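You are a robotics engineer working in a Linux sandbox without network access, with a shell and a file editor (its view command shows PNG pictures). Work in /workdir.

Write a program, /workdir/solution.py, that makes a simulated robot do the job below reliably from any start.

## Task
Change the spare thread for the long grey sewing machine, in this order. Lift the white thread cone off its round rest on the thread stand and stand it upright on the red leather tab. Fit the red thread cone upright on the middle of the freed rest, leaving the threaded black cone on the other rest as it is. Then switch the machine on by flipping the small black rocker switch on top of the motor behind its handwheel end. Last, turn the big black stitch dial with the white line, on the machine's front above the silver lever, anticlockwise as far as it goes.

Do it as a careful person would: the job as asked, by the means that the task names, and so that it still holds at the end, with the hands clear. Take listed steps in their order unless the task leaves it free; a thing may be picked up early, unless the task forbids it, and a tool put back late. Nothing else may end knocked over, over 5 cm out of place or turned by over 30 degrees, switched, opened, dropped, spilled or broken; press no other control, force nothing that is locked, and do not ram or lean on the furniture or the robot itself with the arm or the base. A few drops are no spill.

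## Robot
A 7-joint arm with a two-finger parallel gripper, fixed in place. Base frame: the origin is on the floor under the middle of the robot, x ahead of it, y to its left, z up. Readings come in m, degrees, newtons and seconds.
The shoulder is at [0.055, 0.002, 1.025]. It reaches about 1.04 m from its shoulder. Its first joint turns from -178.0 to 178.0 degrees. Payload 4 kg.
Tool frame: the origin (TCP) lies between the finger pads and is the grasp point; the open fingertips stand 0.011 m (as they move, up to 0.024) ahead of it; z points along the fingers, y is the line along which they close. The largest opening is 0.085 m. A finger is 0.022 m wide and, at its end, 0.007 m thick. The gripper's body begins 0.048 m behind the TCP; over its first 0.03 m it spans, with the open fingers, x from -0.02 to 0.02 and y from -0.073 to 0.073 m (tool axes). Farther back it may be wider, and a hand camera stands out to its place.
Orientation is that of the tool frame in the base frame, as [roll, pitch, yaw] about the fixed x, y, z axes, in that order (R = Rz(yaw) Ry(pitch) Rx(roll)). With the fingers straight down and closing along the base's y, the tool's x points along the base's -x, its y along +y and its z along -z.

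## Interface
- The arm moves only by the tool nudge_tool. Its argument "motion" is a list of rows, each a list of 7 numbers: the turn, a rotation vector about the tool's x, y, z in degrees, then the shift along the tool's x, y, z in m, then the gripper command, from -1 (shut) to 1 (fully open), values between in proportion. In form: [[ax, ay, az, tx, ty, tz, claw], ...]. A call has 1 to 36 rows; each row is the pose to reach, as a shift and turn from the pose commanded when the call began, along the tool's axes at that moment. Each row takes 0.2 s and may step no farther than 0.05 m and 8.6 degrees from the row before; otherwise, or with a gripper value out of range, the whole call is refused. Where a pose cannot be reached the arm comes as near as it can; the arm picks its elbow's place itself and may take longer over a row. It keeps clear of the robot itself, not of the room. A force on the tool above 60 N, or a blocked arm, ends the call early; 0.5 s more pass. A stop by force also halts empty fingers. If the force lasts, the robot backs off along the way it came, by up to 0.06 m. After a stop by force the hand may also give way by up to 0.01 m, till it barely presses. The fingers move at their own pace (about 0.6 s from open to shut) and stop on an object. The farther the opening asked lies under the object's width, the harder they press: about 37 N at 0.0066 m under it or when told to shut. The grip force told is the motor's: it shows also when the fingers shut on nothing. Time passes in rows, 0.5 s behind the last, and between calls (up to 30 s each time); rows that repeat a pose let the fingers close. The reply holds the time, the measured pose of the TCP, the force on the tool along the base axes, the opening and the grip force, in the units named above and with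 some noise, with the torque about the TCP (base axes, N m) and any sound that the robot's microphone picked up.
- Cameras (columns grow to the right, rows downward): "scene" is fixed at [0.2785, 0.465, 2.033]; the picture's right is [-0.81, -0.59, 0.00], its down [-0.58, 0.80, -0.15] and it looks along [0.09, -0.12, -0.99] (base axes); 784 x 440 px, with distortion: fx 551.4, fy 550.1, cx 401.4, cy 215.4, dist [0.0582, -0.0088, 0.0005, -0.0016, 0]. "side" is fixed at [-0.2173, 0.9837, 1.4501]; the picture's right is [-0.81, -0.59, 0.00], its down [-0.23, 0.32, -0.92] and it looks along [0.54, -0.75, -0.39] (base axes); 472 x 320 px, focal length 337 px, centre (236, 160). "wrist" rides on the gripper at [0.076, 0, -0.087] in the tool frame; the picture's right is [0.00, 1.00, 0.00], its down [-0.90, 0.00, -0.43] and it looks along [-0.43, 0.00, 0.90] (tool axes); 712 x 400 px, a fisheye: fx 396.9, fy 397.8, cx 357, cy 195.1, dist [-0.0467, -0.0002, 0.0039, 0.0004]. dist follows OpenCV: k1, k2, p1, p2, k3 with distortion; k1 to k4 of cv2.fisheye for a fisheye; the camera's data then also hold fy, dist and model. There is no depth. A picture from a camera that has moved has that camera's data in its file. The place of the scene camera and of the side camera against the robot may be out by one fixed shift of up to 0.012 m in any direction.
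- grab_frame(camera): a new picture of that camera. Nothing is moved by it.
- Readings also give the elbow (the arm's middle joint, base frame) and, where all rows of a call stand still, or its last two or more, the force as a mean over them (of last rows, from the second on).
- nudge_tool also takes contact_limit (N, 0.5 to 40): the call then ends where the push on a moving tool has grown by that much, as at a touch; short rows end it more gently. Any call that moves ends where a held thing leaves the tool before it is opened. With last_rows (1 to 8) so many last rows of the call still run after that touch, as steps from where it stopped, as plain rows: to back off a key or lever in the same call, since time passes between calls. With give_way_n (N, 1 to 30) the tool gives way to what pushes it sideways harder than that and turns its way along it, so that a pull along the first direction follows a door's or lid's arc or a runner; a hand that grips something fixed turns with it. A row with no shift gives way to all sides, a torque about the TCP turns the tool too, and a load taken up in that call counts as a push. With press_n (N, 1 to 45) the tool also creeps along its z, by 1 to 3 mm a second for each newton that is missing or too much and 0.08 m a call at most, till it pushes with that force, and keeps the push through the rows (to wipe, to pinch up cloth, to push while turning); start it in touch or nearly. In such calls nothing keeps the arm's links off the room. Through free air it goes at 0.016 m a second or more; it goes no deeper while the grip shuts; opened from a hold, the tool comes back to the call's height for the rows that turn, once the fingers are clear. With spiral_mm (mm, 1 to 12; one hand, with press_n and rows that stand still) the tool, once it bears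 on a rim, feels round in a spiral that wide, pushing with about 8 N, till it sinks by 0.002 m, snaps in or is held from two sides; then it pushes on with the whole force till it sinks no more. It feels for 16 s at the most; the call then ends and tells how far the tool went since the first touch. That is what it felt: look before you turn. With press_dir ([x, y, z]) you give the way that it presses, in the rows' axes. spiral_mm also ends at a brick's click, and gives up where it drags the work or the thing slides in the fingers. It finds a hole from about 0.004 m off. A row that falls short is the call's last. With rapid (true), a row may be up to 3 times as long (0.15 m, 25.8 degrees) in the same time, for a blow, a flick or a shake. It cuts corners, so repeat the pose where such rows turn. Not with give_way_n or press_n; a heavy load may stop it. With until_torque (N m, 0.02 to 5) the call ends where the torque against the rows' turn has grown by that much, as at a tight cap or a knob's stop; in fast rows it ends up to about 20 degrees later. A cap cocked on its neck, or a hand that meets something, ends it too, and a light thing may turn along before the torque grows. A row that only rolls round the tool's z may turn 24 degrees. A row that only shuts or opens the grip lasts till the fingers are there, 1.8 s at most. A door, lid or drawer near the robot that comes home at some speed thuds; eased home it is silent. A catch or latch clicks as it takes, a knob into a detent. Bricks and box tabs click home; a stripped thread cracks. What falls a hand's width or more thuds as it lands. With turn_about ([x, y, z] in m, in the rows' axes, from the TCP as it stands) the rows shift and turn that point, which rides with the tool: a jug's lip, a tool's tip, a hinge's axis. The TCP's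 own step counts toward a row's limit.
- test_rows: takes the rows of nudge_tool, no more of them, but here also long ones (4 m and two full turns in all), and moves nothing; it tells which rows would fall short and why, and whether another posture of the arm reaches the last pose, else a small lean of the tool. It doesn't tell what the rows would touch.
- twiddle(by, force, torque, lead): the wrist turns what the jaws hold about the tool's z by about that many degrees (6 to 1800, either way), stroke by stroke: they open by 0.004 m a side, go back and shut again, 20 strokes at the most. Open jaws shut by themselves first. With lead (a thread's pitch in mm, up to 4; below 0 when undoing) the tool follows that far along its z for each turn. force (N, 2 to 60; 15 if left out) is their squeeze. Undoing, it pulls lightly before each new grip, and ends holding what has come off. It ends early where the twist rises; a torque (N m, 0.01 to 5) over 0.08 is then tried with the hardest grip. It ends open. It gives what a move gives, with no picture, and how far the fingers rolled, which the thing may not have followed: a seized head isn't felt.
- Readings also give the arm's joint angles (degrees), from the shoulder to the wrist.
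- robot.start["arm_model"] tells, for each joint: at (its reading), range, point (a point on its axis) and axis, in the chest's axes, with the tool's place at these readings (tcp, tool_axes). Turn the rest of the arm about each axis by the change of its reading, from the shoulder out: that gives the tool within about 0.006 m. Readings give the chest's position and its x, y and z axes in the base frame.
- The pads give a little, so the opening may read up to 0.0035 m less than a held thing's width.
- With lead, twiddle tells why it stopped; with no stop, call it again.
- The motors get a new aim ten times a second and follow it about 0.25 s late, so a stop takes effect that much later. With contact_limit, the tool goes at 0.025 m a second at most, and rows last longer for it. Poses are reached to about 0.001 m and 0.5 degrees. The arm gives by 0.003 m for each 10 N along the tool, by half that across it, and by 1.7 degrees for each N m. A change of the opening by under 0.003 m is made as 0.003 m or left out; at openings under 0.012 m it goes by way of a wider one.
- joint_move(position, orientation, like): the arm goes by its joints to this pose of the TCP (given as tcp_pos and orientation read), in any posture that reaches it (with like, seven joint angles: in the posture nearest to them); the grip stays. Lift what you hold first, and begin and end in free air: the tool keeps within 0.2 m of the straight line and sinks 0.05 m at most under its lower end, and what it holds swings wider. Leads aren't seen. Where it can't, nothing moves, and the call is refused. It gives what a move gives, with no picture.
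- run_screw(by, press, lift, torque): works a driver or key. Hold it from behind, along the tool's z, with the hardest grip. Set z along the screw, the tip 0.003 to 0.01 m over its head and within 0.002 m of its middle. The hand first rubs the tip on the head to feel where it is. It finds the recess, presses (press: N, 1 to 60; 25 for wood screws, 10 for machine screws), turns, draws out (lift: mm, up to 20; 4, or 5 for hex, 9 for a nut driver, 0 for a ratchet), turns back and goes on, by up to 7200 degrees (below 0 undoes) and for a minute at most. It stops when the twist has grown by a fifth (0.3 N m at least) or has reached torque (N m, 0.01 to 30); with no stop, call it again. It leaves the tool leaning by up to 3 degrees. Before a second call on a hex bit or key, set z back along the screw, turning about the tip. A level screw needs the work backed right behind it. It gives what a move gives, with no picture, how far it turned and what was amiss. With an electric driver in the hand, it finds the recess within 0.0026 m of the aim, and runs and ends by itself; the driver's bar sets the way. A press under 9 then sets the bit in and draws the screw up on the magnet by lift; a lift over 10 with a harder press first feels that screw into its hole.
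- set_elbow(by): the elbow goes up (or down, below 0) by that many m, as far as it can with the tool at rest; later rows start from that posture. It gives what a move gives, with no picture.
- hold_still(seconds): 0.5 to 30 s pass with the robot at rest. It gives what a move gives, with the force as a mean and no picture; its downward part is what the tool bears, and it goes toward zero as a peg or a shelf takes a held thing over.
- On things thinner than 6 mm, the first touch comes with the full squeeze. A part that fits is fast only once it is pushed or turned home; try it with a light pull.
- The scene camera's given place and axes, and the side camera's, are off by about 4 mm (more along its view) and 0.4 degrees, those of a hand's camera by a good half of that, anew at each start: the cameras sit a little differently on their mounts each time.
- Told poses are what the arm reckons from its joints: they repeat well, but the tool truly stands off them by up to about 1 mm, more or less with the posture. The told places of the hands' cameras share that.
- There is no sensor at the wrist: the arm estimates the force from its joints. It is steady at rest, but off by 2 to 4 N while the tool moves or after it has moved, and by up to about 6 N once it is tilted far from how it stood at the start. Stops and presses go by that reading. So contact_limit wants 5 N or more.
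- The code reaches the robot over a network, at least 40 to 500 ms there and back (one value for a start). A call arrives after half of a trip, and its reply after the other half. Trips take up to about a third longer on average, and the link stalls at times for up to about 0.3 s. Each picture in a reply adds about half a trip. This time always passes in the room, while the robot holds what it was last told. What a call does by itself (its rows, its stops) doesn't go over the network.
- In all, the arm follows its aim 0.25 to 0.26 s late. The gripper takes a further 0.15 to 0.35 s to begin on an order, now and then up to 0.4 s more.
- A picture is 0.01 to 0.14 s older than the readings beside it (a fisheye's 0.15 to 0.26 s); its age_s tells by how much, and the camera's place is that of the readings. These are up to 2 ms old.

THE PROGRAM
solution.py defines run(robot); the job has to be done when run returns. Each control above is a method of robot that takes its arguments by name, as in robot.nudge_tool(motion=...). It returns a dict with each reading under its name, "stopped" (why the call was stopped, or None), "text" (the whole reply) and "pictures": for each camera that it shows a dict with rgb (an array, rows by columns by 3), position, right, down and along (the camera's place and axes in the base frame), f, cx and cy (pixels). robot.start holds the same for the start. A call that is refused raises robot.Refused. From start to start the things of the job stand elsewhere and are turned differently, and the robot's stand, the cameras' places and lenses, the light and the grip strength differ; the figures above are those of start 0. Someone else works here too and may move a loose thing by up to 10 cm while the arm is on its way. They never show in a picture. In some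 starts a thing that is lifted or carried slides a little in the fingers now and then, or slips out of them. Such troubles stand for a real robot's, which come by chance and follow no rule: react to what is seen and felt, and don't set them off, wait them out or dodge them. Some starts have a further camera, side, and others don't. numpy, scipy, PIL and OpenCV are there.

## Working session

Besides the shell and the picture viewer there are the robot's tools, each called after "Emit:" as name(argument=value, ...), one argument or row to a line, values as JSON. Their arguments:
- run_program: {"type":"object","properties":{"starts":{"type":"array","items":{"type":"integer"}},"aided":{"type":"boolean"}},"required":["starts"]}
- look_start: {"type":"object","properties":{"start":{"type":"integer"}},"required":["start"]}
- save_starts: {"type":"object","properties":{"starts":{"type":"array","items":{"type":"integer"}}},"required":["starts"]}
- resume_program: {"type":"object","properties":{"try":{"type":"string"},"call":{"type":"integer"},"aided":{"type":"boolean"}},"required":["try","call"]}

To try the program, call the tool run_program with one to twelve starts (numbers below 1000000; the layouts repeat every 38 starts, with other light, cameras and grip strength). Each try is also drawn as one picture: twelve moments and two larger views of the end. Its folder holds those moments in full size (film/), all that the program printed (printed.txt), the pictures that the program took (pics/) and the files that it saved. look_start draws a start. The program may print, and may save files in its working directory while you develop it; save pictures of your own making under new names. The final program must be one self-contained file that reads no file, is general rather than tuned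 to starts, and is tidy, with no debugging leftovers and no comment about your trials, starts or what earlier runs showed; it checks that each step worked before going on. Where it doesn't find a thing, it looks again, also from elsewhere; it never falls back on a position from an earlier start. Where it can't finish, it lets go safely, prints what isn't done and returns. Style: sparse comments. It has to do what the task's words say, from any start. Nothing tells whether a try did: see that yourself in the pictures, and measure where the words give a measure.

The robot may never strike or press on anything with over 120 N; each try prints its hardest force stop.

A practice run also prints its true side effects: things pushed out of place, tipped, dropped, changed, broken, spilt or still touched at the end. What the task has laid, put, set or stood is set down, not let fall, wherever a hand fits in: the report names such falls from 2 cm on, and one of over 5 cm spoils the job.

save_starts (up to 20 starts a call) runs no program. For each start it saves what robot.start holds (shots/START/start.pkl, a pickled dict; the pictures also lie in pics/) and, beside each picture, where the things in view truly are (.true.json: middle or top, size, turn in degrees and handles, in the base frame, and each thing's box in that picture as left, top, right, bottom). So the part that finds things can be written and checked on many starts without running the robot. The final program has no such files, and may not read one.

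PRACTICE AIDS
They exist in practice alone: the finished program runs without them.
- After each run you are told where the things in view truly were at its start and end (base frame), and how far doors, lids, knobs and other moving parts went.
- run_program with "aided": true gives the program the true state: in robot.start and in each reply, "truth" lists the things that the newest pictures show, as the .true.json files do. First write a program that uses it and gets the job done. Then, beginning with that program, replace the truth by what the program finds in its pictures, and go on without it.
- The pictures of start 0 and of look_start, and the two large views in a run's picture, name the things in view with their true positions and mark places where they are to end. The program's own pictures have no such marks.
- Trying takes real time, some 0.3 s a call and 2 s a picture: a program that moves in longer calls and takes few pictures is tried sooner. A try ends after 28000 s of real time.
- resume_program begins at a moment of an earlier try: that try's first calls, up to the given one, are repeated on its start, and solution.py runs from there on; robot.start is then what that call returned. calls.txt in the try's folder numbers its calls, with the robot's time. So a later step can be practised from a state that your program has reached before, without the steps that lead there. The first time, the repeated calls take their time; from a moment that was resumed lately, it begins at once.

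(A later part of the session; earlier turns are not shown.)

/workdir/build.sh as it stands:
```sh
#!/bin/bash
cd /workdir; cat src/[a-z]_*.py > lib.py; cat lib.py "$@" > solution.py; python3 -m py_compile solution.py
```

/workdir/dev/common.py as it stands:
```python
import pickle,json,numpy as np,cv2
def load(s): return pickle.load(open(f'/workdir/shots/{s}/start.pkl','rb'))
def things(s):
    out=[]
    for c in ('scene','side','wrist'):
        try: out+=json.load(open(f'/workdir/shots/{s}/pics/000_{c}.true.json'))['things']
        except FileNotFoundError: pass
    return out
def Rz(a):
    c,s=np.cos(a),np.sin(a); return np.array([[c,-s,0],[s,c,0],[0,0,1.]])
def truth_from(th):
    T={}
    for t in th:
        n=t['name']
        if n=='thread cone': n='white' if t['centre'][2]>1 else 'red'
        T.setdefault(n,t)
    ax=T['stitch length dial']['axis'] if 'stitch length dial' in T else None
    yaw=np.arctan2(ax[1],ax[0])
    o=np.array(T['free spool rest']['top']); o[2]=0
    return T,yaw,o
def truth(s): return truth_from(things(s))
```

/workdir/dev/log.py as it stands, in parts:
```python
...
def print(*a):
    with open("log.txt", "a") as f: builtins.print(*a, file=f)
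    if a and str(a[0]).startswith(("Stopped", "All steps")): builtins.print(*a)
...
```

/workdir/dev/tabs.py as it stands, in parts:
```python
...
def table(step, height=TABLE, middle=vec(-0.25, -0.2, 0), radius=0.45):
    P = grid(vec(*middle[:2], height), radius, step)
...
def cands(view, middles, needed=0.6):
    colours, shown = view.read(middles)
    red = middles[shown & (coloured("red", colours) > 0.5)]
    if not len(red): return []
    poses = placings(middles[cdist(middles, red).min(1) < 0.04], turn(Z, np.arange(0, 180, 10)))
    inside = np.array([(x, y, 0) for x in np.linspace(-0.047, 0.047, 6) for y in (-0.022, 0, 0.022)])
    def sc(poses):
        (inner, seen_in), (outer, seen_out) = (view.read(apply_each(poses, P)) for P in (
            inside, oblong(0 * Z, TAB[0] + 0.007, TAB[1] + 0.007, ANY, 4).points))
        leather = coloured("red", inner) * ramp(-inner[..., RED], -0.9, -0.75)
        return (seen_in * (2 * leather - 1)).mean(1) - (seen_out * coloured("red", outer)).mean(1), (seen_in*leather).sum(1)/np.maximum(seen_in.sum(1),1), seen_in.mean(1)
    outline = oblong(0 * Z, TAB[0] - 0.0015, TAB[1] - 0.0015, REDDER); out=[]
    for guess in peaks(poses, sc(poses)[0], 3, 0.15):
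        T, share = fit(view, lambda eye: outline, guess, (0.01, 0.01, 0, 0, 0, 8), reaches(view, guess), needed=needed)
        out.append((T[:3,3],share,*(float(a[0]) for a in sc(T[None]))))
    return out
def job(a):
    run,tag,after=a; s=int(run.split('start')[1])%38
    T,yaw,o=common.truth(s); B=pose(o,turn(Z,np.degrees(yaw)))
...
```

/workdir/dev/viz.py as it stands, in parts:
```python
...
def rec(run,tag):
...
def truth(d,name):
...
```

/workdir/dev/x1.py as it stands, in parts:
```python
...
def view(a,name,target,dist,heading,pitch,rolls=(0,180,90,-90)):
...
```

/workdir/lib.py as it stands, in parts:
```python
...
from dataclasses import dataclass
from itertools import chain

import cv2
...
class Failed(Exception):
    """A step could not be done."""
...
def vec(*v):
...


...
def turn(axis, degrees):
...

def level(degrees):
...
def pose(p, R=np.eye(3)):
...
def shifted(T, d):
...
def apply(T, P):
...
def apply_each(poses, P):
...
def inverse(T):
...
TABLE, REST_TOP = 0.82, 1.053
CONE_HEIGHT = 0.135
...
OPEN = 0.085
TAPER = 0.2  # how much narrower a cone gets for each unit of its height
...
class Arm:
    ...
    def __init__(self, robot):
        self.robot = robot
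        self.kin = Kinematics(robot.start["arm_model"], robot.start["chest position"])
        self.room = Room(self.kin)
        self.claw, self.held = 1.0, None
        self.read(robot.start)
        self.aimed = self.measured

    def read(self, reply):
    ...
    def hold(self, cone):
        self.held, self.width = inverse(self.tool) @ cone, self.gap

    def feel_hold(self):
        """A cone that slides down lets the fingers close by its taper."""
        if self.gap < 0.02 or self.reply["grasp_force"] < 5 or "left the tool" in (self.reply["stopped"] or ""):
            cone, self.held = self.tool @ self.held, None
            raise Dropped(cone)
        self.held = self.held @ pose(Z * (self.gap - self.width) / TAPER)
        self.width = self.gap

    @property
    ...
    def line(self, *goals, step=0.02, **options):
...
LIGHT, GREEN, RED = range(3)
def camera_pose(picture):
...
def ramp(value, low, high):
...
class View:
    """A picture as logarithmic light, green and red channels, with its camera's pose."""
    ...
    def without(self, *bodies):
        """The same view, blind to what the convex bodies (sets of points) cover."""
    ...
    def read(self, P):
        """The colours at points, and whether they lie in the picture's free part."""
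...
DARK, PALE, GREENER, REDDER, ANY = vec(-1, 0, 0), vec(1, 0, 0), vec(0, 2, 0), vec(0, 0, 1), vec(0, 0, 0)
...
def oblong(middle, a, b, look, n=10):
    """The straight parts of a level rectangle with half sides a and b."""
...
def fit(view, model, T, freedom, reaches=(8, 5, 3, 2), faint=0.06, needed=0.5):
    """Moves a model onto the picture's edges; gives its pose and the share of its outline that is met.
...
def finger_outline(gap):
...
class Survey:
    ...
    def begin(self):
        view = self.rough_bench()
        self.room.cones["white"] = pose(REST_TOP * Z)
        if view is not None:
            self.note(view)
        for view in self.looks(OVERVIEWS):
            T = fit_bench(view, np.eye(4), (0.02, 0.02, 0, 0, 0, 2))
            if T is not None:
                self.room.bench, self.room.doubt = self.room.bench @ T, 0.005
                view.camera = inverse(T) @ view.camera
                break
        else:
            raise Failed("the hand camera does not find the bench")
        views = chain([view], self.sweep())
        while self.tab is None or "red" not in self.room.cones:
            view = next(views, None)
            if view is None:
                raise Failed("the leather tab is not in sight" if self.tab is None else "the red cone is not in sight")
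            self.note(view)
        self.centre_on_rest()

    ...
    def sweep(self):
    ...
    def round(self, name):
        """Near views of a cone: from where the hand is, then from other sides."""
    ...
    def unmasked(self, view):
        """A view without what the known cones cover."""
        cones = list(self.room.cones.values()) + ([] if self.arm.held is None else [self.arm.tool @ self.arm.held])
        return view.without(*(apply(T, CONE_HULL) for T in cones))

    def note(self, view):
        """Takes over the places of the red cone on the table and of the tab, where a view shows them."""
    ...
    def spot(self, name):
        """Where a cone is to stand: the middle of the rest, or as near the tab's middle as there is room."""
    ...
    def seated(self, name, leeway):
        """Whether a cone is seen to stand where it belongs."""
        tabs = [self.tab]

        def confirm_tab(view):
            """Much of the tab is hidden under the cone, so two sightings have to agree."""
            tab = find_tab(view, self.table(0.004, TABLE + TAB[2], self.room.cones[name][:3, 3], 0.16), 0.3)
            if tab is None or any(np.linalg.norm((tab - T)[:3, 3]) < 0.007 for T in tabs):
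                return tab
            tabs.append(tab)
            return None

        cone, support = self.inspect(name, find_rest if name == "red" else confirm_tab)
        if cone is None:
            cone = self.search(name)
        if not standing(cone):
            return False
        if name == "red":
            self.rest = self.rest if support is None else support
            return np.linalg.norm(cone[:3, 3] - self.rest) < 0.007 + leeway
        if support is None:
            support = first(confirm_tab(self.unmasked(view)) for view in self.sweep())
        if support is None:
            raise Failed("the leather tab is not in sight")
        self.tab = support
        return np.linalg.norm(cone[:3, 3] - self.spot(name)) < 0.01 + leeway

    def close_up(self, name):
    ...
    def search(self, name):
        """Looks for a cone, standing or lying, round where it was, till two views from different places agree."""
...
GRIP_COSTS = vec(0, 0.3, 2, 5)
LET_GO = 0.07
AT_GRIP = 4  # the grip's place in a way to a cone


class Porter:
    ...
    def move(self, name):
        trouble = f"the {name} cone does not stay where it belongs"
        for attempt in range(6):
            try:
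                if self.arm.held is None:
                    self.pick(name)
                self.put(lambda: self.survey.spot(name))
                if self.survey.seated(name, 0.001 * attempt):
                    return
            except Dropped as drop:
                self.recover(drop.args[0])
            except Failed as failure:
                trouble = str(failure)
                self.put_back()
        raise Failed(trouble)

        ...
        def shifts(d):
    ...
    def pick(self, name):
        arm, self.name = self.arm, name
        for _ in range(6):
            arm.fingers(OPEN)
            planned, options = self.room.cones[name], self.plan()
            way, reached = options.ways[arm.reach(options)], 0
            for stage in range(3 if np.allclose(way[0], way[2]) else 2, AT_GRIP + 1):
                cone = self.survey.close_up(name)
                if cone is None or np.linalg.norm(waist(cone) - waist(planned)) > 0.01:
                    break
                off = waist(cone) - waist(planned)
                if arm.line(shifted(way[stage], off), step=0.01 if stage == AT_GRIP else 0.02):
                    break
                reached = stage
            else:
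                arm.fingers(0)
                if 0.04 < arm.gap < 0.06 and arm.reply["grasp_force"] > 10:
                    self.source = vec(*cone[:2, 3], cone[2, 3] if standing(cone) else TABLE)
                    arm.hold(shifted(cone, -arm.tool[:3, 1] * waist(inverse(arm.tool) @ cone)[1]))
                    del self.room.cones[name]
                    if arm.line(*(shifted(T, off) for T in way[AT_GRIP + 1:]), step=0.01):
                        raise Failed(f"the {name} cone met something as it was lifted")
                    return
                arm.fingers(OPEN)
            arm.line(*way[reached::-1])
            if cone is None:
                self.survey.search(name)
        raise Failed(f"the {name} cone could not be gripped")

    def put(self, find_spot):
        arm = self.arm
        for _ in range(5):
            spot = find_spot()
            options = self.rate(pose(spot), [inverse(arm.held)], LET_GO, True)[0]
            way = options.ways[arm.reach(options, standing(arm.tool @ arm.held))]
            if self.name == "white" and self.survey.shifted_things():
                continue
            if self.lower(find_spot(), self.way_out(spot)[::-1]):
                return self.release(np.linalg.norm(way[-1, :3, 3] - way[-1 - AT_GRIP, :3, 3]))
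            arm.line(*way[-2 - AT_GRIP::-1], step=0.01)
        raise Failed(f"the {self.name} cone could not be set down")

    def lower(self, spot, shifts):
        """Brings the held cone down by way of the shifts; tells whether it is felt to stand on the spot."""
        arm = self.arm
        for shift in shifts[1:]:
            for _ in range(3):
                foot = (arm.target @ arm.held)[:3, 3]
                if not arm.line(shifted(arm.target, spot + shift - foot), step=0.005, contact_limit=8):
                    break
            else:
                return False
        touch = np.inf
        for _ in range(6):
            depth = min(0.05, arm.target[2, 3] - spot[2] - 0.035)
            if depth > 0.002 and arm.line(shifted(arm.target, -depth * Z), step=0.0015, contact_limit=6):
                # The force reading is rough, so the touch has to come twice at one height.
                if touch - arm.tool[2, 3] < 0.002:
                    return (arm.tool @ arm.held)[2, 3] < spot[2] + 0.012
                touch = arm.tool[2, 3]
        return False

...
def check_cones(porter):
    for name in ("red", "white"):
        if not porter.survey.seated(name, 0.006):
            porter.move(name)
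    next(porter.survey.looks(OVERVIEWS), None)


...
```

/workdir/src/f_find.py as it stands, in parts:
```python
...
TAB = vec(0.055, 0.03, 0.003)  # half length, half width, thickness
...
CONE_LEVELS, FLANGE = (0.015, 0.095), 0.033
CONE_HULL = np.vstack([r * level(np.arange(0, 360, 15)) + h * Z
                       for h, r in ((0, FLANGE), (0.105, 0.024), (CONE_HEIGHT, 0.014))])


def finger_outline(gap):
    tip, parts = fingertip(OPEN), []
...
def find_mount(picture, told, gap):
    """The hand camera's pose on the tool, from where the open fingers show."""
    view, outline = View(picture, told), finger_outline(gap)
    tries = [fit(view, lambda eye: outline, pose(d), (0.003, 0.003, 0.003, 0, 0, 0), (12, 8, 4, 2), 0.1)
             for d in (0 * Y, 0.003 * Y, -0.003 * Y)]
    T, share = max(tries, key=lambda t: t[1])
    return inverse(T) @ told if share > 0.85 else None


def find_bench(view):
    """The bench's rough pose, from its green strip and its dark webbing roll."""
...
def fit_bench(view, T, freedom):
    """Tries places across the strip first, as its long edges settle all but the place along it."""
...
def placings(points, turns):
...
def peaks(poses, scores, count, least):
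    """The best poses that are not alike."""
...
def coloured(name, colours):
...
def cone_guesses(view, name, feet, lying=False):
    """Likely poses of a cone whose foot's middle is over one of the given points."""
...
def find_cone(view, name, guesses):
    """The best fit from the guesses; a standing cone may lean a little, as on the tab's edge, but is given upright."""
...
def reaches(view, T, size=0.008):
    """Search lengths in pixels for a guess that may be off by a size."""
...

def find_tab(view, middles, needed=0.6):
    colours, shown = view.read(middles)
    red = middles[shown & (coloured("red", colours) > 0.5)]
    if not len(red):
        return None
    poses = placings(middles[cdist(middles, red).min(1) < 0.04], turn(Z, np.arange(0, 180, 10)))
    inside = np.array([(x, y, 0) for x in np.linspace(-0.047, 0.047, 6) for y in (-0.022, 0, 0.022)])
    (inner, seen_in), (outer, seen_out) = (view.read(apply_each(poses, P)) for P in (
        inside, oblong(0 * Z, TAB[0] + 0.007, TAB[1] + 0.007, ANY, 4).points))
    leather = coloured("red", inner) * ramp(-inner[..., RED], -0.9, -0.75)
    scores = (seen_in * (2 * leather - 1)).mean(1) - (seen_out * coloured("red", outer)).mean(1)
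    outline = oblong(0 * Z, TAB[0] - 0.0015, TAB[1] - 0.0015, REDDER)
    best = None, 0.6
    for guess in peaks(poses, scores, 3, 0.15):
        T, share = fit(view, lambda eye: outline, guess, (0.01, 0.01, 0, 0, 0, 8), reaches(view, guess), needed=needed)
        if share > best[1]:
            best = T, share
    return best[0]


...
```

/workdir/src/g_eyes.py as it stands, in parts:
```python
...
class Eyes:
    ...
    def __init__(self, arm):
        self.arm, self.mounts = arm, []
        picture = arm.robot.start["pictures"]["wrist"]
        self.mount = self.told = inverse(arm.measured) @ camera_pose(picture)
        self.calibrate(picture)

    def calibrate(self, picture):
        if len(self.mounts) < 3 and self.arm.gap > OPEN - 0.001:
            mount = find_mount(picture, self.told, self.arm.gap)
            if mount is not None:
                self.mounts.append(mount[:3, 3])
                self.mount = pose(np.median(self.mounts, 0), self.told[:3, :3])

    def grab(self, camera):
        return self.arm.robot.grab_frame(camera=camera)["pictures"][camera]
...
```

```bash
cd /workdir; python3 - <<'EOF'
def sub(p,a,b):
    s=open(p).read(); assert s.count(a)==1,(p,a); open(p,'w').write(s.replace(a,b))
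sub('src/f_find.py','''    poses = placings(middles[cdist(middles, red).min(1) < 0.04], turn(Z, np.arange(0, 180, 10)))
    inside = np.array([(x, y, 0) for x in np.linspace(-0.047, 0.047, 6) for y in (-0.022, 0, 0.022)])
    (inner, seen_in), (outer, seen_out) = (view.read(apply_each(poses, P)) for P in (
        inside, oblong(0 * Z, TAB[0] + 0.007, TAB[1] + 0.007, ANY, 4).points))
    leather = coloured("red", inner) * ramp(-inner[..., RED], -0.9, -0.75)
    scores = (seen_in * (2 * leather - 1)).mean(1) - (seen_out * coloured("red", outer)).mean(1)
    outline = oblong(0 * Z, TAB[0] - 0.0015, TAB[1] - 0.0015, REDDER)
    best = None, 0.6
    for guess in peaks(poses, scores, 3, 0.15):
        T, share = fit(view, lambda eye: outline, guess, (0.01, 0.01, 0, 0, 0, 8), reaches(view, guess), needed=needed)
        if share > best[1]:
            best = T, share
    return best[0]
''','''    poses = placings(middles[cdist(middles, red).min(1) < 0.04], turn(Z, np.arange(0, 180, 10)))
    outline = oblong(0 * Z, TAB[0] - 0.0015, TAB[1] - 0.0015, REDDER)
    best = None, 0.7
    for guess in peaks(poses, tab_scores(view, poses), 3, 0.15):
        T, share = fit(view, lambda eye: outline, guess, (0.01, 0.01, 0, 0, 0, 8), reaches(view, guess), needed=needed)
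        merit = share + tab_scores(view, T[None])[0]
        if share > 0.6 and merit > best[1]:
            best = T, merit
    return best[0]
''')
sub('src/f_find.py','''def find_tab(view, middles, needed=0.6):
''','''def tab_scores(view, poses):
    """How well each pose has red leather inside the tab's outline and none round it."""
    inside = np.array([(x, y, 0) for x in np.linspace(-0.047, 0.047, 6) for y in (-0.022, 0, 0.022)])
    (inner, seen_in), (outer, seen_out) = (view.read(apply_each(poses, P)) for P in (
        inside, oblong(0 * Z, TAB[0] + 0.007, TAB[1] + 0.007, ANY, 4).points))
    leather = coloured("red", inner) * ramp(-inner[..., RED], -0.9, -0.75)
    return (seen_in * (2 * leather - 1)).mean(1) - (seen_out * coloured("red", outer)).mean(1)


def find_tab(view, middles, needed=0.6):
''')
sub('src/f_find.py','''                       for h, r in ((0, FLANGE), (0.105, 0.024), (CONE_HEIGHT, 0.014))])
''','''                       for h, r in ((0, FLANGE), (0.105, 0.024), (CONE_HEIGHT, 0.014))])
WHEEL_HULL = np.vstack([vec(-0.252, y, 0.984) + 0.052 * level(np.arange(0, 360, 15)) @ turn(X, 90)
                        for y in (-0.206, -0.176)])
''')
sub('src/h_survey.py','''        """A view without what the known cones cover."""''','''        """A view without what the handwheel and the known cones cover."""''')
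sub('src/h_survey.py','''view.without(*(apply(T, CONE_HULL) for T in cones))''','''view.without(WHEEL_HULL, *(apply(T, CONE_HULL) for T in cones))''')
sub('src/h_survey.py','''                view.camera = inverse(T) @ view.camera
                break
        else:
            raise Failed("the hand camera does not find the bench")
        views = chain([view], self.sweep())
''','''                view.camera = inverse(T) @ view.camera
                self.note(view)
                break
        else:
            raise Failed("the hand camera does not find the bench")
        views = self.sweep()
''')
sub('src/a_geom.py','from itertools import chain\n','')
sub('src/h_survey.py','''        return np.linalg.norm(cone[:3, 3] - self.spot(name)) < 0.01 + leeway
''','''        off, least = (np.linalg.norm(P - support[:3, 3]) for P in (cone[:3, 3], self.spot(name)))
        return off < max(0.01, least + 0.004) + leeway
''')
# slides
sub('src/d_arm.py','''        self.held, self.width = inverse(self.tool) @ cone, self.gap
''','''        self.held, self.width, self.slid = inverse(self.tool) @ cone, self.gap, 0.0
''')
sub('src/d_arm.py','''        self.held = self.held @ pose(Z * (self.gap - self.width) / TAPER)
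        self.width = self.gap
''','''        slide = (self.width - self.gap) / TAPER
        self.held, self.width, self.slid = self.held @ pose(-slide * Z), self.gap, self.slid + slide
''')
sub('src/d_arm.py','''        self.claw, self.held = 1.0, None
''','''        self.claw, self.held, self.width, self.slid = 1.0, None, 0.0, 0.0
''')
sub('src/i_cones.py','''        trouble = f"the {name} cone does not stay where it belongs"
        for attempt in range(6):
''','''        trouble, leeway = f"the {name} cone does not stay where it belongs", 0.0
        for _ in range(8):
''')
sub('src/i_cones.py','''                if self.survey.seated(name, 0.001 * attempt):
                    return
''','''                if self.survey.seated(name, leeway):
                    return
                leeway = min(leeway + 0.002, LEEWAY)
''')
sub('src/i_cones.py','''LET_GO = 0.07
''','''LET_GO = 0.07
LEEWAY = 0.006  # added at most to how far a cone may stand from its place
''')
sub('src/j_controls.py','seated(name, 0.006)','seated(name, LEEWAY + 0.002)')
sub('src/i_cones.py','''                        raise Failed(f"the {name} cone met something as it was lifted")
''','''                        raise Failed(f"the {name} cone met something as it was lifted")
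                    if arm.slid > 0.025:
                        raise Failed(f"the {name} cone slid too far in the fingers to be carried")
''')
sub('src/i_cones.py','''        arm = self.arm
        for shift in shifts[1:]:
            for _ in range(3):
                foot = (arm.target @ arm.held)[:3, 3]
                if not arm.line(shifted(arm.target, spot + shift - foot), step=0.005, contact_limit=8):
                    break
''','''        arm = self.arm

        def doubt():
            """How much lower the foot may hang than is reckoned."""
            return 0.012 + arm.slid / 2

        for x, y, z in shifts[1:]:
            for _ in range(3):
                shift = spot + vec(x, y, max(z, doubt())) - (arm.target @ arm.held)[:3, 3]
                if not arm.line(shifted(arm.target, shift), step=0.005, contact_limit=8):
                    break
''')
sub('src/i_cones.py','''[2, 3] < spot[2] + 0.012''','''[2, 3] < spot[2] + doubt()''')
EOF
./build.sh dev/log.py; awk 'length>120' lib.py; grep -n "chain" lib.py
cat > dev/tabs2.py <<'EOF'
import sys,re,os; sys.path.insert(0,'/workdir/dev')
from viz import *
from tabs import table
from multiprocessing import Pool
def job(a):
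    run,T0=a; s=int(run.split('start')[1])%38
    T,yaw,o=common.truth(s); B=pose(o,turn(Z,np.degrees(yaw)))
    tab=apply(inverse(B),T['leather tab']['centre']); red=apply(inverse(B),T['red']['centre'])
    d=rec(run,'wrist02'); v=d['view']; v.camera=inverse(T0)@v.camera
    c=find_cone(v,'red',cone_guesses(v,'red',table(.005)))
    t=find_tab(v.without(WHEEL_HULL,*(apply(x,CONE_HULL) for x in (pose(REST_TOP*Z),pose(vec(*red[:2],TABLE))))),table(.006,.823))
    return run,None if c is None else round(np.linalg.norm((c[:3,3]-red)[:2])*1e3,1),None if t is None else round(np.linalg.norm((t[:3,3]-tab)[:2])*1e3,1)
def job2(s):
    T,yaw,o=common.truth(s); B=pose(o,turn(Z,np.degrees(yaw)))
    tab=apply(inverse(B),T['leather tab']['centre']); red=apply(inverse(B),T['red']['centre'])
    pic=common.load(s)['pictures']['scene']; v=View(pic,camera_pose(pic)); F=find_bench(v)
    F=None if F is None else fit_bench(v,F,(0.015, 0.015, 0.008, 0.4, 0.4, 2))
    if F is None: return s,'nobench'
    v.camera=inverse(F)@v.camera
    t=find_tab(v.without(WHEEL_HULL,*(apply(x,CONE_HULL) for x in (pose(REST_TOP*Z),pose(vec(*red[:2],TABLE))))),table(.006,.823))
    return s,None if t is None else round(np.linalg.norm((t[:3,3]-tab)[:2])*1e3,1)
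if __name__=='__main__':
    J=[]
    for lp in sorted(glob.glob('/workdir/runs/02[0256]*/log.txt')):
        m=re.search(r'fit_bench wrist02 share \S+ = (\[.*?\])@(\S+)',open(lp).read())
        if m: J.append((lp.split('/')[-2],pose(np.array(eval(m.group(1)))/1e3,turn(Z,float(m.group(2))))))
    with Pool() as p:
        R=p.map(job,J); print('red',[r[1] and float(r[1]) for r in R]); print('tab',[r[2] and float(r[2]) for r in R])
        print('scene',[(a,b if b is None or isinstance(b,str) else float(b)) for a,b in p.map(job2,range(38))])
EOF
OMP_NUM_THREADS=1 python3 dev/tabs2.py; cut -c1-170 runs/026_start214/log.txt | grep -v "stopped in row" | sed -n 4,75p
```

```text
red [None, None, 4.3, None, 2.4, 0.8, 1.8, None, 0.4, 2.2, 2.3, 0.9, 2.6, 2.2, 2.3, 1.8, 0.3, 1.0, 2.0, 0.5, 0.8, 0.9, 1.1, None, None, 3.4, 1.3, None, 1.0, None, 2.8, 1.1, 1.6, None, 3.6, 1.5, 0.9, 0.4, 2.5, None]
tab [2.3, 1.0, 0.3, 1.4, 1.5, 0.6, 0.7, 0.4, 0.5, 1.7, None, 0.9, 0.8, 0.8, 0.9, 1.2, None, 0.4, 1.3, None, 0.8, 0.6, 3.3, 1.0, 2.1, 2.7, 0.5, None, 2.9, np.float64(0.0), 1.4, 0.9, None, 1.2, 2.8, 1.5, 0.5, 1.1, 0.9, 1.3]
scene [(0, 0.9), (1, None), (2, 1.5), (3, 0.6), (4, 0.6), (5, 1.3), (6, 0.7), (7, 0.3), (8, 1.2), (9, 1.0), (10, 0.6), (11, 1.2), (12, 1.1), (13, 0.2), (14, 0.6), (15, 1.2), (16, 0.7), (17, 0.8), (18, 0.4), (19, 0.3), (20, 1.1), (21, 2.3), (22, 1.0), (23, 0.7), (24, 0.4), (25, 0.4), (26, 0.8), (27, 0.8), (28, 1.9), (29, 1.4), (30, 1.5), (31, 1.6), (32, 2.2), (33, 1.1), (34, 0.5), (35, 3.1), (36, 0.2), (37, 2.2)]
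   8.9   travel len 2.8 legs 1 to [-299.7,-327.2,1154.9] z [-0.03 -0.05 -1.  ] = True [0.0s]
  10.1   fit_bench wrist02 share 0.90 = [-7.4,-1.8,0.0]@0.3 [0.3s]
  24.0   travel len 2.1 legs 1 to [-32.2,-83.8,1249.5] z [ 0.43  0.45 -0.78] = True [0.0s]
  25.1   find_cone wrist03 white share 0.87 = [6.0,-0.3,1053.0]@0.0 [0.5s]
  25.1   find_rest wrist03 share 0.82 = [7.5,0.3,1053.0] [0.0s]
  25.1 bench [564.0,-69.5,0.0]@-89.9 tab in base [196.1,342.3,823.0]@-66.5 red in base [335.0,164.9,820.0]@-89.9
  25.1 > pick white
  39.0   travel len 1.3 legs 1 to [-63.4,-61.8,1152.9] z [ 0.61  0.61 -0.5 ] = True [0.0s]
  40.2   find_cone wrist04 white share 0.94 = [-5.0,2.1,1053.0]@0.0 [0.1s]
  42.9   find_cone wrist05 white share 0.99 = [-5.2,1.7,1053.0]@0.0 [0.1s]
  46.9   hold gap 0.0486 force 41.6 in tool [-43.0,0.2,25.1] = None [0.0s]
  50.7 > put 
  64.6   travel len 3.2 legs 2 to [-412.5,-367.1,972.9] z [ 0.01 -0.86 -0.5 ] = True [0.0s]
  65.8   find_cone wrist06 red share 0.00 = None [0.0s]
  65.8   find_tab wrist06 share 0.00 = None [0.0s]
  65.8   find_cone scene07 red share 0.45 = None [0.2s]
  65.8   find_tab scene07 share 0.00 = None [0.0s]
  77.5   lower spot [-412.7,-367.0,823.0] foot [-413.3,-366.7,822.2]@-135.1 F [-1.7  2.6 -2.9] = True [0.0s]
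  84.0   find_cone wrist08 white share 0.96 = [-413.7,-367.0,821.5]@0.0 [0.4s]
  84.0   find_tab wrist08 share 1.00 = [-430.8,-395.3,823.0]@114.2 [0.1s]
  97.2   travel len 3.3 legs 1 to [-412.6,-427.6,1034.6] z [-0.    0.08 -1.  ] = True [0.0s]
  98.4   find_cone wrist09 white share 0.94 = [-413.0,-366.8,821.5]@0.0 [0.4s]
  98.4   find_tab wrist09 share 1.00 = [-416.5,-365.2,823.0]@23.7 [0.1s]
  98.4   seated white = True [1.5s]
  98.4 > pick red
 114.8   travel len 3.2 legs 2 to [-277.8,-303.5,990.2] z [ 0.43  0.75 -0.5 ] = True [0.0s]
 116.0   find_cone wrist10 red share 0.88 = [-243.1,-225.2,820.0]@0.0 [0.1s]
 118.8   find_cone wrist11 red share 0.85 = [-243.7,-225.4,820.0]@0.0 [0.1s]
 121.5   find_cone wrist12 red share 0.91 = [-243.1,-225.2,820.0]@0.0 [0.1s]
 125.8   hold gap 0.0543 force 42.1 in tool [-43.5,-0.0,25.2] = None [0.0s]
 130.2 > put 
 137.8   travel len 2.3 legs 3 to [0.1,0.4,1228.3] z [ 0.75  0.44 -0.5 ] = True [0.0s]
 149.8   lower spot [0.0,0.0,1053.0] foot [0.3,-0.8,1052.8]@-29.8 F [-1.6  2.3  3.9] = True [0.0s]
 156.2   find_cone wrist13 red share 0.97 = [-0.2,-0.6,1053.0]@0.0 [0.4s]
 156.2   find_rest wrist13 share 0.89 = [-4.8,2.3,1053.0] [0.0s]
 156.2   seated red = True [0.5s]
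 156.2 > switch_on 
 160.2   travel len 0.8 legs 1 to [-200.0,-58.1,1074.3] z [ 0.43 -0.   -0.9 ] = True [0.0s]
 161.3   find_rocker wrist14 share 0.95 = [-176.1,-56.5,1013.0] [0.0s]
 161.3   read_rocker wrist14 share 0.00 = False [0.0s]
 165.0   travel len 0.2 legs 1 to [-172.2,-56.4,1103.2] z [ 0.34  0.   -0.94] = True [0.0s]
 171.3   *  ['heard: click'] F [0.5, 3.8, 7.7] M [-0.17, 0.12, 0.04] z 1.0426
 177.6   travel len 0.2 legs 1 to [-200.4,-58.5,1073.7] z [ 0.43  0.   -0.9 ] = True [0.0s]
 178.8   find_rocker wrist15 share 0.93 = [-176.1,-56.4,1013.0] [0.0s]
 178.8   read_rocker wrist15 share 0.00 = True [0.0s]
 178.8 > turn_dial 
 185.8   travel len 1.9 legs 3 to [-400.0,-20.6,957.7] z [ 0.82  0.43 -0.37] = True [0.0s]
 186.9   find_dial wrist16 share 0.56 = [-325.0,11.3,923.2] [0.1s]
 186.9   read_dial wrist16 share 0.00 = 3.29 [0.0s]
 199.2   travel len 1.5 legs 1 to [-381.2,-35.5,961.2] z [ 0.71  0.55 -0.44] = True [0.0s]
 219.4   travel len 1.2 legs 1 to [-399.7,-20.9,957.6] z [ 0.82  0.43 -0.36] = True [0.0s]
 220.6   find_dial wrist17 share 0.54 = None [0.0s]
 223.4   travel len 1.0 legs 1 to [-400.3,-49.4,990.5] z [ 0.54  0.65 -0.53] = True [0.0s]
 224.5   find_dial wrist18 share 0.68 = [-325.0,13.3,921.9] [0.1s]
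 224.5   read_dial wrist18 share 0.00 = 43.73 [0.0s]
 236.6   travel len 1.2 legs 1 to [-381.2,-27.6,965.0] z [ 0.71  0.48 -0.51] = True [0.0s]
 258.2   travel len 1.0 legs 1 to [-399.5,-20.2,957.5] z [ 0.82  0.43 -0.37] = True [0.0s]
 259.4   find_dial wrist19 share 0.57 = [-325.0,11.1,922.9] [0.0s]
 259.4   read_dial wrist19 share 0.00 = 63.04 [0.0s]
 259.4 > check_cones 
 273.1   travel len 3.8 legs 1 to [-29.3,-85.7,1251.9] z [ 0.43  0.46 -0.78] = True [0.0s]
 274.2   find_cone wrist20 red share 0.89 = [-0.0,-2.9,1053.0]@0.0 [0.4s]
 274.2   find_rest wrist20 share 0.96 = [-3.7,-0.1,1053.0] [0.0s]
 274.2   seated red = True [0.8s]
 287.4   travel len 4.3 legs 2 to [-412.6,-426.9,1034.8] z [ 0.    0.08 -1.  ] = True [0.0s]
 288.5   find_cone wrist21 white share 0.93 = [-413.2,-366.6,821.5]@0.0 [0.4s]
 288.5   find_tab wrist21 share 1.00 = [-416.6,-365.0,823.0]@23.8 [0.1s]
 288.5   seated white = True [0.9s]
 293.1   travel len 1.5 legs 1 to [-249.4,-272.2,1171.1] z [ 0.   -0.27 -0.96] = True [0.0s]
All steps are done.
```

```bash
cd /workdir; cat > /tmp/a.py <<'EOF'
import sys,re; sys.path.insert(0,'/workdir/dev')
from viz import *
import lib
from multiprocessing import Pool
def job(run):
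    out=[]; told=None
    for p in sorted(glob.glob(f'/workdir/runs/{run}/wrist*.pkl'))[:5]:
        d=rec(run,p.split('/')[-1][:-4]); tool=d['bench']@d['tool']; told=inverse(tool)@camera_pose(d['pic'])
        used=inverse(d['tool'])@d['camera']
        if d['gap']<.084: continue
        view, outline = View(d['pic'], told), finger_outline(d['gap'])
        tries = [fit(view, lambda eye: outline, pose(dd), (0.003, 0.003, 0.003, 0, 0, 0), (12, 8, 4, 2), 0.1) for dd in (0 * Y, 0.003 * Y, -0.003 * Y)]
        T,share=max(tries,key=lambda t:t[1])
        out.append(f"used{((used-told)[:3,3]*1e3).round(1)} fit{(-T[:3,3]*1e3).round(1)}{share:.2f}")
    return run[4:]+' '+' | '.join(out[:4])
if __name__=='__main__':
    with Pool() as p: print('\n'.join(p.map(job,[x.split('/')[-1] for x in sorted(glob.glob('/workdir/runs/02[56]*'))])))
EOF
OMP_NUM_THREADS=1 python3 /tmp/a.py | sed 's/  */ /g; s/\[ /[/g'; grep -h "^ *[0-9.]* bench" runs/02[0256]*/log.txt | awk '{print $3}' | tr '\n' ' '
```

```text
start129 used[0.9 -1.3 1.4] fit[0.8 -1.2 1.4]0.93 | used[0.4 -1.1 0.8] fit[0.3 -0.9 1. ]0.87 | used[-0.2 -0.2 -0. ] fit[-0.1 -0.1 -0.1]0.92 | used[-0. -0.2 0.2] fit[0.2 0.1 -0.2]0.96
start140 used[-2.7 -0.6 -0.7] fit[-2.7 -0.5 -0.7]0.92 | used[-2.2 -0.1 -0.9] fit[-2.4 0.1 -0.8]0.88 | used[-2.2 0.1 -1. ] fit[-2.2 0.4 -1. ]1.00 | used[-2.1 0.2 -1.2] fit[-2.2 0.4 -1.2]0.93
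start200 used[2.5 2.6 0.6] fit[2.5 2.5 0.6]0.99 | used[2.6 2.2 1.4] fit[2.5 2. 1.3]0.87 | used[2.3 1.6 1.6] fit[2.3 1.6 1.4]1.00 | used[2.1 1.7 1.4] fit[2.2 1.5 1.4]0.94
start201 used[1.1 2.9 -2.8] fit[1.3 2.8 -2.6]1.00 | used[1.3 2.7 -2.8] fit[1.4 2.6 -2.3]0.83 | used[1.6 2.6 -2.3] fit[1.9 2.4 -2.1]0.95 | used[1.6 2.4 -2.1] fit[1.7 2.2 -1.8]0.99
start202 used[0.8 -1.4 0.1] fit[2.7 -1. -4.8]0.82 | used[0.7 -1. 0.3] fit[2.7 -0.6 -4.5]0.63 | used[3.1 -0.3 -4.7] fit[3. -0.7 -4.8]0.93 | used[3.7 -0.5 -4.5] fit[3.5 -0.6 -4.6]0.89
start203 used[-0.4 2.1 1.6] fit[-0.5 1.7 1.5]0.82 | used[0.1 2.5 1.4] fit[-0.4 1.9 1.7]0.85 | used[0.3 2.7 1.7] fit[0.1 2.4 1.5]1.00 | used[0.1 2.2 2.1] fit[-0.1 1.9 2.5]1.00
start204 used[0.6 2.8 -1. ] fit[0.5 2.6 -1.1]0.87 | used[1.3 1. -0.5] fit[1.2 1. -0.5]0.68 | used[1.3 2.2 0.1] fit[1.2 2. -0.3]0.99 | used[1.2 2. -0.3] fit[1.2 1.9 -0.5]1.00
start205 used[-0.5 0.9 -8.2] fit[-0.6 1.3 -8.3]0.95 | used[0.8 2.4 -7.8] fit[0.9 2.7 -7.7]0.75 | used[0.7 2.3 -7.8] fit[1. 2.7 -7.7]0.92 | used[0.4 2.3 -7.8] fit[0.5 2.6 -7.6]0.98
start206 used[-2.9 -0.4 4.3] fit[-2.9 -0.6 4.3]0.89 | used[-2.8 -0.2 4. ] fit[-2.9 -0.4 4.4]0.83 | used[-3.3 -0.2 3.7] fit[-3.4 -0.3 3.6]1.00 | used[-3.1 -0.4 4.2] fit[-3.1 -0.5 4.5]0.94
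start207 used[-2.4 -3.3 3.3] fit[-2.6 -3.5 3. ]0.64 | used[-2.4 -2. 3.1] fit[-2.3 -2.1 2.8]0.73 | used[-2.4 -2.2 2.9] fit[-2.5 -2.2 2.7]1.00 | used[-2. -2.3 3. ] fit[-2.1 -2.2 2.9]0.99
start202 used[0.7 -1.5 0.1] fit[2.7 -1. -4.8]0.79 | used[0.6 -1.3 0.3] fit[2.7 -0.9 -4.3]0.63 | used[3.2 -0.3 -4.6] fit[3. -0.6 -4.8]0.92 | used[3.1 -0.9 -4.6] fit[3. -1.2 -4.7]0.93
start203 used[-0.5 2.1 1.6] fit[-0.6 1.7 1.4]0.82 | used[0. 2.5 1.4] fit[-0.5 2. 1.8]0.82 | used[0.1 2.3 2.3] fit[-0. 2.2 2.5]0.88 | used[0.1 2.5 2.5] fit[-0.1 2.2 2.2]0.94
start208 used[-4.2 3.1 2. ] fit[-4. 3.2 1.7]0.77 | used[-4.4 1.6 1.8] fit[-4.4 1.7 1.7]0.74 | used[-3.8 1.3 1.2] fit[-3.8 1.6 1. ]0.92 | used[-3.9 1.5 1.4] fit[-4.1 1.8 1.2]0.89
start209 used[0. 0.6 2.5] fit[-0. 0.5 2.6]0.89 | used[-0.2 0.6 2.4] fit[-0.2 0.6 2.4]0.82 | used[-0.8 0.2 1.6] fit[-0.7 0.2 1.6]1.00 | used[-0.9 0.4 1.6] fit[-0.6 0.4 1.7]0.93
start210 used[0.2 -1.7 -1.9] fit[0.3 -1.8 -1.7]0.94 | used[-0.3 -1.2 -1.8] fit[-0.4 -1.5 -1.6]0.89 | used[-0.7 -0.5 -3.2] fit[-0.7 -0.8 -3.6]0.92 | used[-0.7 -0.4 -2.9] fit[-0.6 -0.4 -3.5]0.90
start211 used[1.2 -0.6 1. ] fit[1.2 -0.9 1.1]0.87 | used[1.5 -0.7 1.1] fit[1.4 -1. 1.3]0.83 | used[1.6 -0.6 1.3] fit[1.6 -0.8 1.3]1.00 | used[1.6 -0.9 1.2] fit[1.5 -1.1 1.2]0.94
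start212 used[1.8 0.1 0.3] fit[-0.1 -0.5 3.2]0.82 | used[2. -0.2 0.6] fit[0. -0.7 0.4]0.58 | used[-0.5 0.5 3.8] fit[-0.3 0.6 3.9]1.00 | used[-0.5 0.4 3.3] fit[-0.3 0.5 3.5]0.93
start213 used[-1.9 -0.7 0.4] fit[-2.1 -1. 0.3]0.89 | used[-0.9 -1. 0.8] fit[-0.9 -1.3 0.4]0.60 | used[-1.6 -0.8 1. ] fit[-1.6 -0.7 0.7]0.92 | used[-1.5 -1. 1.5] fit[-1.6 -1. 1.3]0.96
start214 used[-0.2 0.8 0.2] fit[-2.7 1.2 -0.4]0.70 | used[1.6 -0.3 0.8] fit[-2.2 -0.7 2. ]0.73 | used[-1.7 0. 2.5] fit[-1.6 0.2 2.6]0.94 | used[-1.8 0.3 2.5] fit[-1.7 0.4 2.6]0.99
start215 used[-0.8 0.9 -0.6] fit[-0.7 0.3 -0.5]0.92 | used[-1.3 1. -0.7] fit[-1.3 0.5 -0.5]0.86 | used[-1.3 0.8 -0.9] fit[-1.3 0.3 -1. ]1.00 | used[-1.2 0.9 -1. ] fit[-1.1 0.5 -1. ]0.92
start216 used[0.3 -0.8 0.3] fit[0.4 -0.5 0.3]0.96 | used[0.8 -0.8 0.6] fit[0.8 -0.4 0.7]0.87 | used[0.6 -1.1 0.8] fit[0.8 -0.7 0.8]1.00 | used[0.7 -1.1 1.2] fit[0.8 -0.6 1.2]0.93
start217 used[-0.1 -1.1 0.3] fit[-0.2 -1.3 0.2]0.86 | used[-0.2 -1.2 -0.1] fit[-0.2 -1.4 -0.2]0.86 | used[-0.3 -0.7 -0.6] fit[-0.3 -0.8 -0.8]1.00 | used[-0.2 -0.9 -0.4] fit[-0.4 -1.1 -0.9]0.93
[563.8,565.0,0.0]@-0.0 [664.9,514.9,0.0]@-0.2 [614.7,567.8,0.0]@0.3 [566.2,565.6,0.0]@-0.3 [814.6,17.6,0.0]@-0.1 [663.4,566.4,0.0]@0.2 [713.6,518.5,0.0]@-0.1 [613.3,516.2,0.0]@-0.0 [615.3,517.0,0.0]@-0.2 [814.8,-83.3,0.0]@0.1 [184.9,814.2,0.0]@89.9 [663.7,566.2,0.0]@-0.2 [615.1,518.2,0.0]@0.1 [466.5,-665.5,0.0]@-89.8 [464.9,-667.6,0.0]@-90.0 [564.6,566.4,0.0]@-0.2 [663.9,565.0,0.0]@-0.4 [614.3,515.7,0.0]@0.0 [564.6,566.2,0.0]@-0.3 [664.3,565.3,0.0]@-0.4 [614.0,515.8,0.0]@0.0 [613.8,516.5,0.0]@-0.0 [469.0,-662.1,0.0]@-89.8 [465.4,-664.0,0.0]@-90.5 [565.2,564.7,0.0]@-0.0 [564.6,565.7,0.0]@-0.1 [614.8,516.4,0.0]@-0.4 [565.5,567.1,0.0]@0.1 [468.9,-662.6,0.0]@-89.7 [466.1,-664.2,0.0]@-90.4 [800.7,1.5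,0.0]@-45.1 [664.3,515.4,0.0]@0.1 [714.8,416.5,0.0]@-0.2 [614.5,515.9,0.0]@-0.1 [834.9,-37.0,0.0]@-45.2 [799.7,0.9,0.0]@-45.0 [564.0,-69.5,0.0]@-89.9 [664.6,564.9,0.0]@-0.1 [665.3,566.9,0.0]@-0.0 [563.8,566.0,0.0]@0.2 
```

```bash
cd /workdir; python3 - <<'EOF'
def sub(p,a,b):
    s=open(p).read(); assert s.count(a)==1,(p,a); open(p,'w').write(s.replace(a,b))
sub('src/f_find.py','''    """The hand camera's pose on the tool, from where the open fingers show."""''','''    """The hand camera's place on the tool, from where the open fingers show, and how well they fit."""''')
sub('src/f_find.py','''    return inverse(T) @ told if share > 0.85 else None
''','''    return (inverse(T) @ told)[:3, 3], share
''')
sub('src/g_eyes.py','''        self.arm, self.mounts = arm, []
        picture = arm.robot.start["pictures"]["wrist"]
        self.mount = self.told = inverse(arm.measured) @ camera_pose(picture)
        self.calibrate(picture)

    def calibrate(self, picture):
        if len(self.mounts) < 3 and self.arm.gap > OPEN - 0.001:
            mount = find_mount(picture, self.told, self.arm.gap)
            if mount is not None:
                self.mounts.append(mount[:3, 3])
                self.mount = pose(np.median(self.mounts, 0), self.told[:3, :3])
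''','''        picture = arm.robot.start["pictures"]["wrist"]
        self.mount = self.told = inverse(arm.measured) @ camera_pose(picture)
        self.arm, self.sightings = arm, [(self.told[:3, 3], 0.55)]
        self.calibrate(picture)

    def calibrate(self, picture):
        """Refines the hand camera's place on the tool; the best fits count most."""
        if self.arm.gap > OPEN - 0.001:
            self.sightings.append(find_mount(picture, self.told, self.arm.gap))
            places, shares = zip(*self.sightings)
            self.mount = pose(np.average(places, 0, np.power(shares, 12)), self.told[:3, :3])
''')
EOF
./build.sh dev/log.py; cat > /tmp/a.py <<'EOF'
import sys,re,time; sys.path.insert(0,'/workdir/dev')
from viz import *
from multiprocessing import Pool
def job(run):
    S=[]; M=[]; t=time.time()
    pics=[]
    for p in sorted(glob.glob(f'/workdir/runs/{run}/wrist*.pkl')):
        d=rec(run,p.split('/')[-1][:-4]); 
        if d['gap']<.084: continue
        told=inverse(d['bench']@d['tool'])@camera_pose(d['pic'])
        if not S: S.append((np.zeros(3),.55))
        P,s=find_mount(d['pic'],told,d['gap']); S.append((P-told[:3,3],s))
        a,b=zip(*S); M.append(np.average(a,0,np.power(b,12)))
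    a,b=map(np.array,zip(*S)); ref=np.median(a[b>.88],0)
    return run[4:],(np.linalg.norm(np.array(M)-ref,axis=1)*1e3).round(1)[[0,1,2,3,-1]], 'worst good fit %.1f'%(np.linalg.norm(a[b>.8]-ref,axis=1).max()*1e3), '%.2fs'%((time.time()-t)/len(M))
if __name__=='__main__':
    with Pool() as p:
        for r in p.map(job,[x.split('/')[-1] for x in sorted(glob.glob('/workdir/runs/02[256]*'))]): print(*r)
EOF
OMP_NUM_THREADS=1 python3 /tmp/a.py
```

```text
start112 [1.  0.9 0.3 0.3 0.3] worst good fit 1.6 0.05s
start113 [2.2 0.6 0.8 0.7 0.3] worst good fit 2.0 0.05s
start116 [1.2 0.7 0.2 0.1 0.5] worst good fit 1.8 0.05s
start123 [0.9 0.8 0.6 0.5 0.1] worst good fit 1.3 0.05s
start124 [0.6 0.3 0.5 0.4 0.1] worst good fit 1.0 0.05s
start126 [2.6 1.3 1.4 1.4 0.3] worst good fit 1.9 0.05s
start127 [2.2 1.8 0.7 0.7 0.3] worst good fit 1.6 0.05s
start129 [0.8 0.6 0.3 0.6 0.3] worst good fit 2.0 0.05s
start140 [0.8 0.7 0.6 0.5 0.3] worst good fit 2.0 0.05s
start149 [0.3 0.3 0.2 0.3 0.2] worst good fit 1.5 0.05s
start129 [1.1 0.9 0.3 0.4 0.2] worst good fit 1.5 0.05s
start140 [0.7 0.5 0.2 0.3 0.1] worst good fit 1.4 0.05s
start200 [0.7 0.7 0.6 0.6 0.1] worst good fit 2.3 0.05s
start201 [0.5 0.5 0.3 0.3 0.1] worst good fit 1.3 0.05s
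start202 [1.  1.  0.8 0.7 0.2] worst good fit 1.5 0.05s
start203 [0.3 0.3 0.5 0.6 0.2] worst good fit 1.9 0.05s
start204 [0.5 0.4 0.7 0.7 0.1] worst good fit 1.4 0.05s
start205 [0.8 0.9 1.2 1.6 0.5] worst good fit 2.3 0.05s
start206 [1.2 1.2 0.5 0.7 0.2] worst good fit 1.8 0.05s
start207 [1.2 0.8 0.9 0.7 0.3] worst good fit 1.4 0.05s
start202 [1.1 1.1 0.7 0.9 0.5] worst good fit 1.6 0.05s
start203 [0.7 0.5 0.3 0.4 0.4] worst good fit 1.6 0.05s
start208 [1.5 1.2 0.9 0.9 0.4] worst good fit 1.2 0.05s
start209 [0.5 0.4 0.8 0.8 0.2] worst good fit 2.2 0.05s
start210 [0.3 0.1 0.7 1.  0.3] worst good fit 3.1 0.05s
start211 [0.2 0.2 0.4 0.3 0. ] worst good fit 1.0 0.05s
start212 [0.4 0.5 0.8 0.7 0.4] worst good fit 2.2 0.05s
start213 [0.5 0.5 0.5 0.5 0.3] worst good fit 1.1 0.05s
start214 [3.2 1.6 0.3 0.4 0.4] worst good fit 2.4 0.05s
start215 [1.  0.8 0.6 0.6 0.1] worst good fit 1.6 0.05s
start216 [0.1 0.2 0.4 0.5 0.2] worst good fit 2.1 0.05s
start217 [0.2 0.4 1.1 1.1 0.2] worst good fit 2.7 0.05s
```

```bash
cd /workdir; grep -n "gap\|Dropped\|thud\|> \|lower" runs/026_start216/log.txt | cut -c1-170 | head -30
```

```text
10:  31.4 > pick white
14:  52.9   hold gap 0.0468 force 33.3 in tool [-43.9,0.2,24.9] = None [0.0s]
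15:  56.9   * gap 0.0468 -> 0.0403
16:  56.9 > put 
17:  66.3   * gap 0.0403 -> 0.04
25:  80.7   lower spot [-519.2,-333.5,823.0] foot [-518.5,-333.1,830.0]@119.9 F [-0.4  0.8 -1.7] = True [0.0s]
29:  88.0 > pick red
34: 111.0   hold gap 0.054 force 35.8 in tool [-42.9,-0.1,25.2] = None [0.0s]
35: 114.5 > put 
36: 116.9   * the held thing left the tool; the commanded pose is now the measured one ['heard: thud'] F [-2.8, 0.4, -2.8] M [0.59, -0.07, 0.02] z 1.0122
37: 116.9   * gap 0.054 -> 0.0119
38: 116.9 !! travel Dropped [-152.0,-282.9,962.7]@-10.2
39: 116.9 !! put Dropped [-152.0,-282.9,962.7]@-10.2
40: 116.9 > recover [-152.0,-282.9,962.7]@-10.2
41: 123.0 > search red
47: 124.5 > pick red
52: 146.2   hold gap 0.0544 force 35.9 in tool [-43.4,-0.2,25.0] = None [0.0s]
53: 149.7 > put 
54: 157.5   * gap 0.0544 -> 0.054
58: 172.4   lower spot [0.0,0.0,1053.0] foot [0.3,-0.5,1052.8]@-45.0 F [ 0.8 -0.5 -0.4] = True [0.0s]
62: 179.9 > switch_on 
71: 216.9 > turn_dial 
80: 258.2 > check_cones 
```

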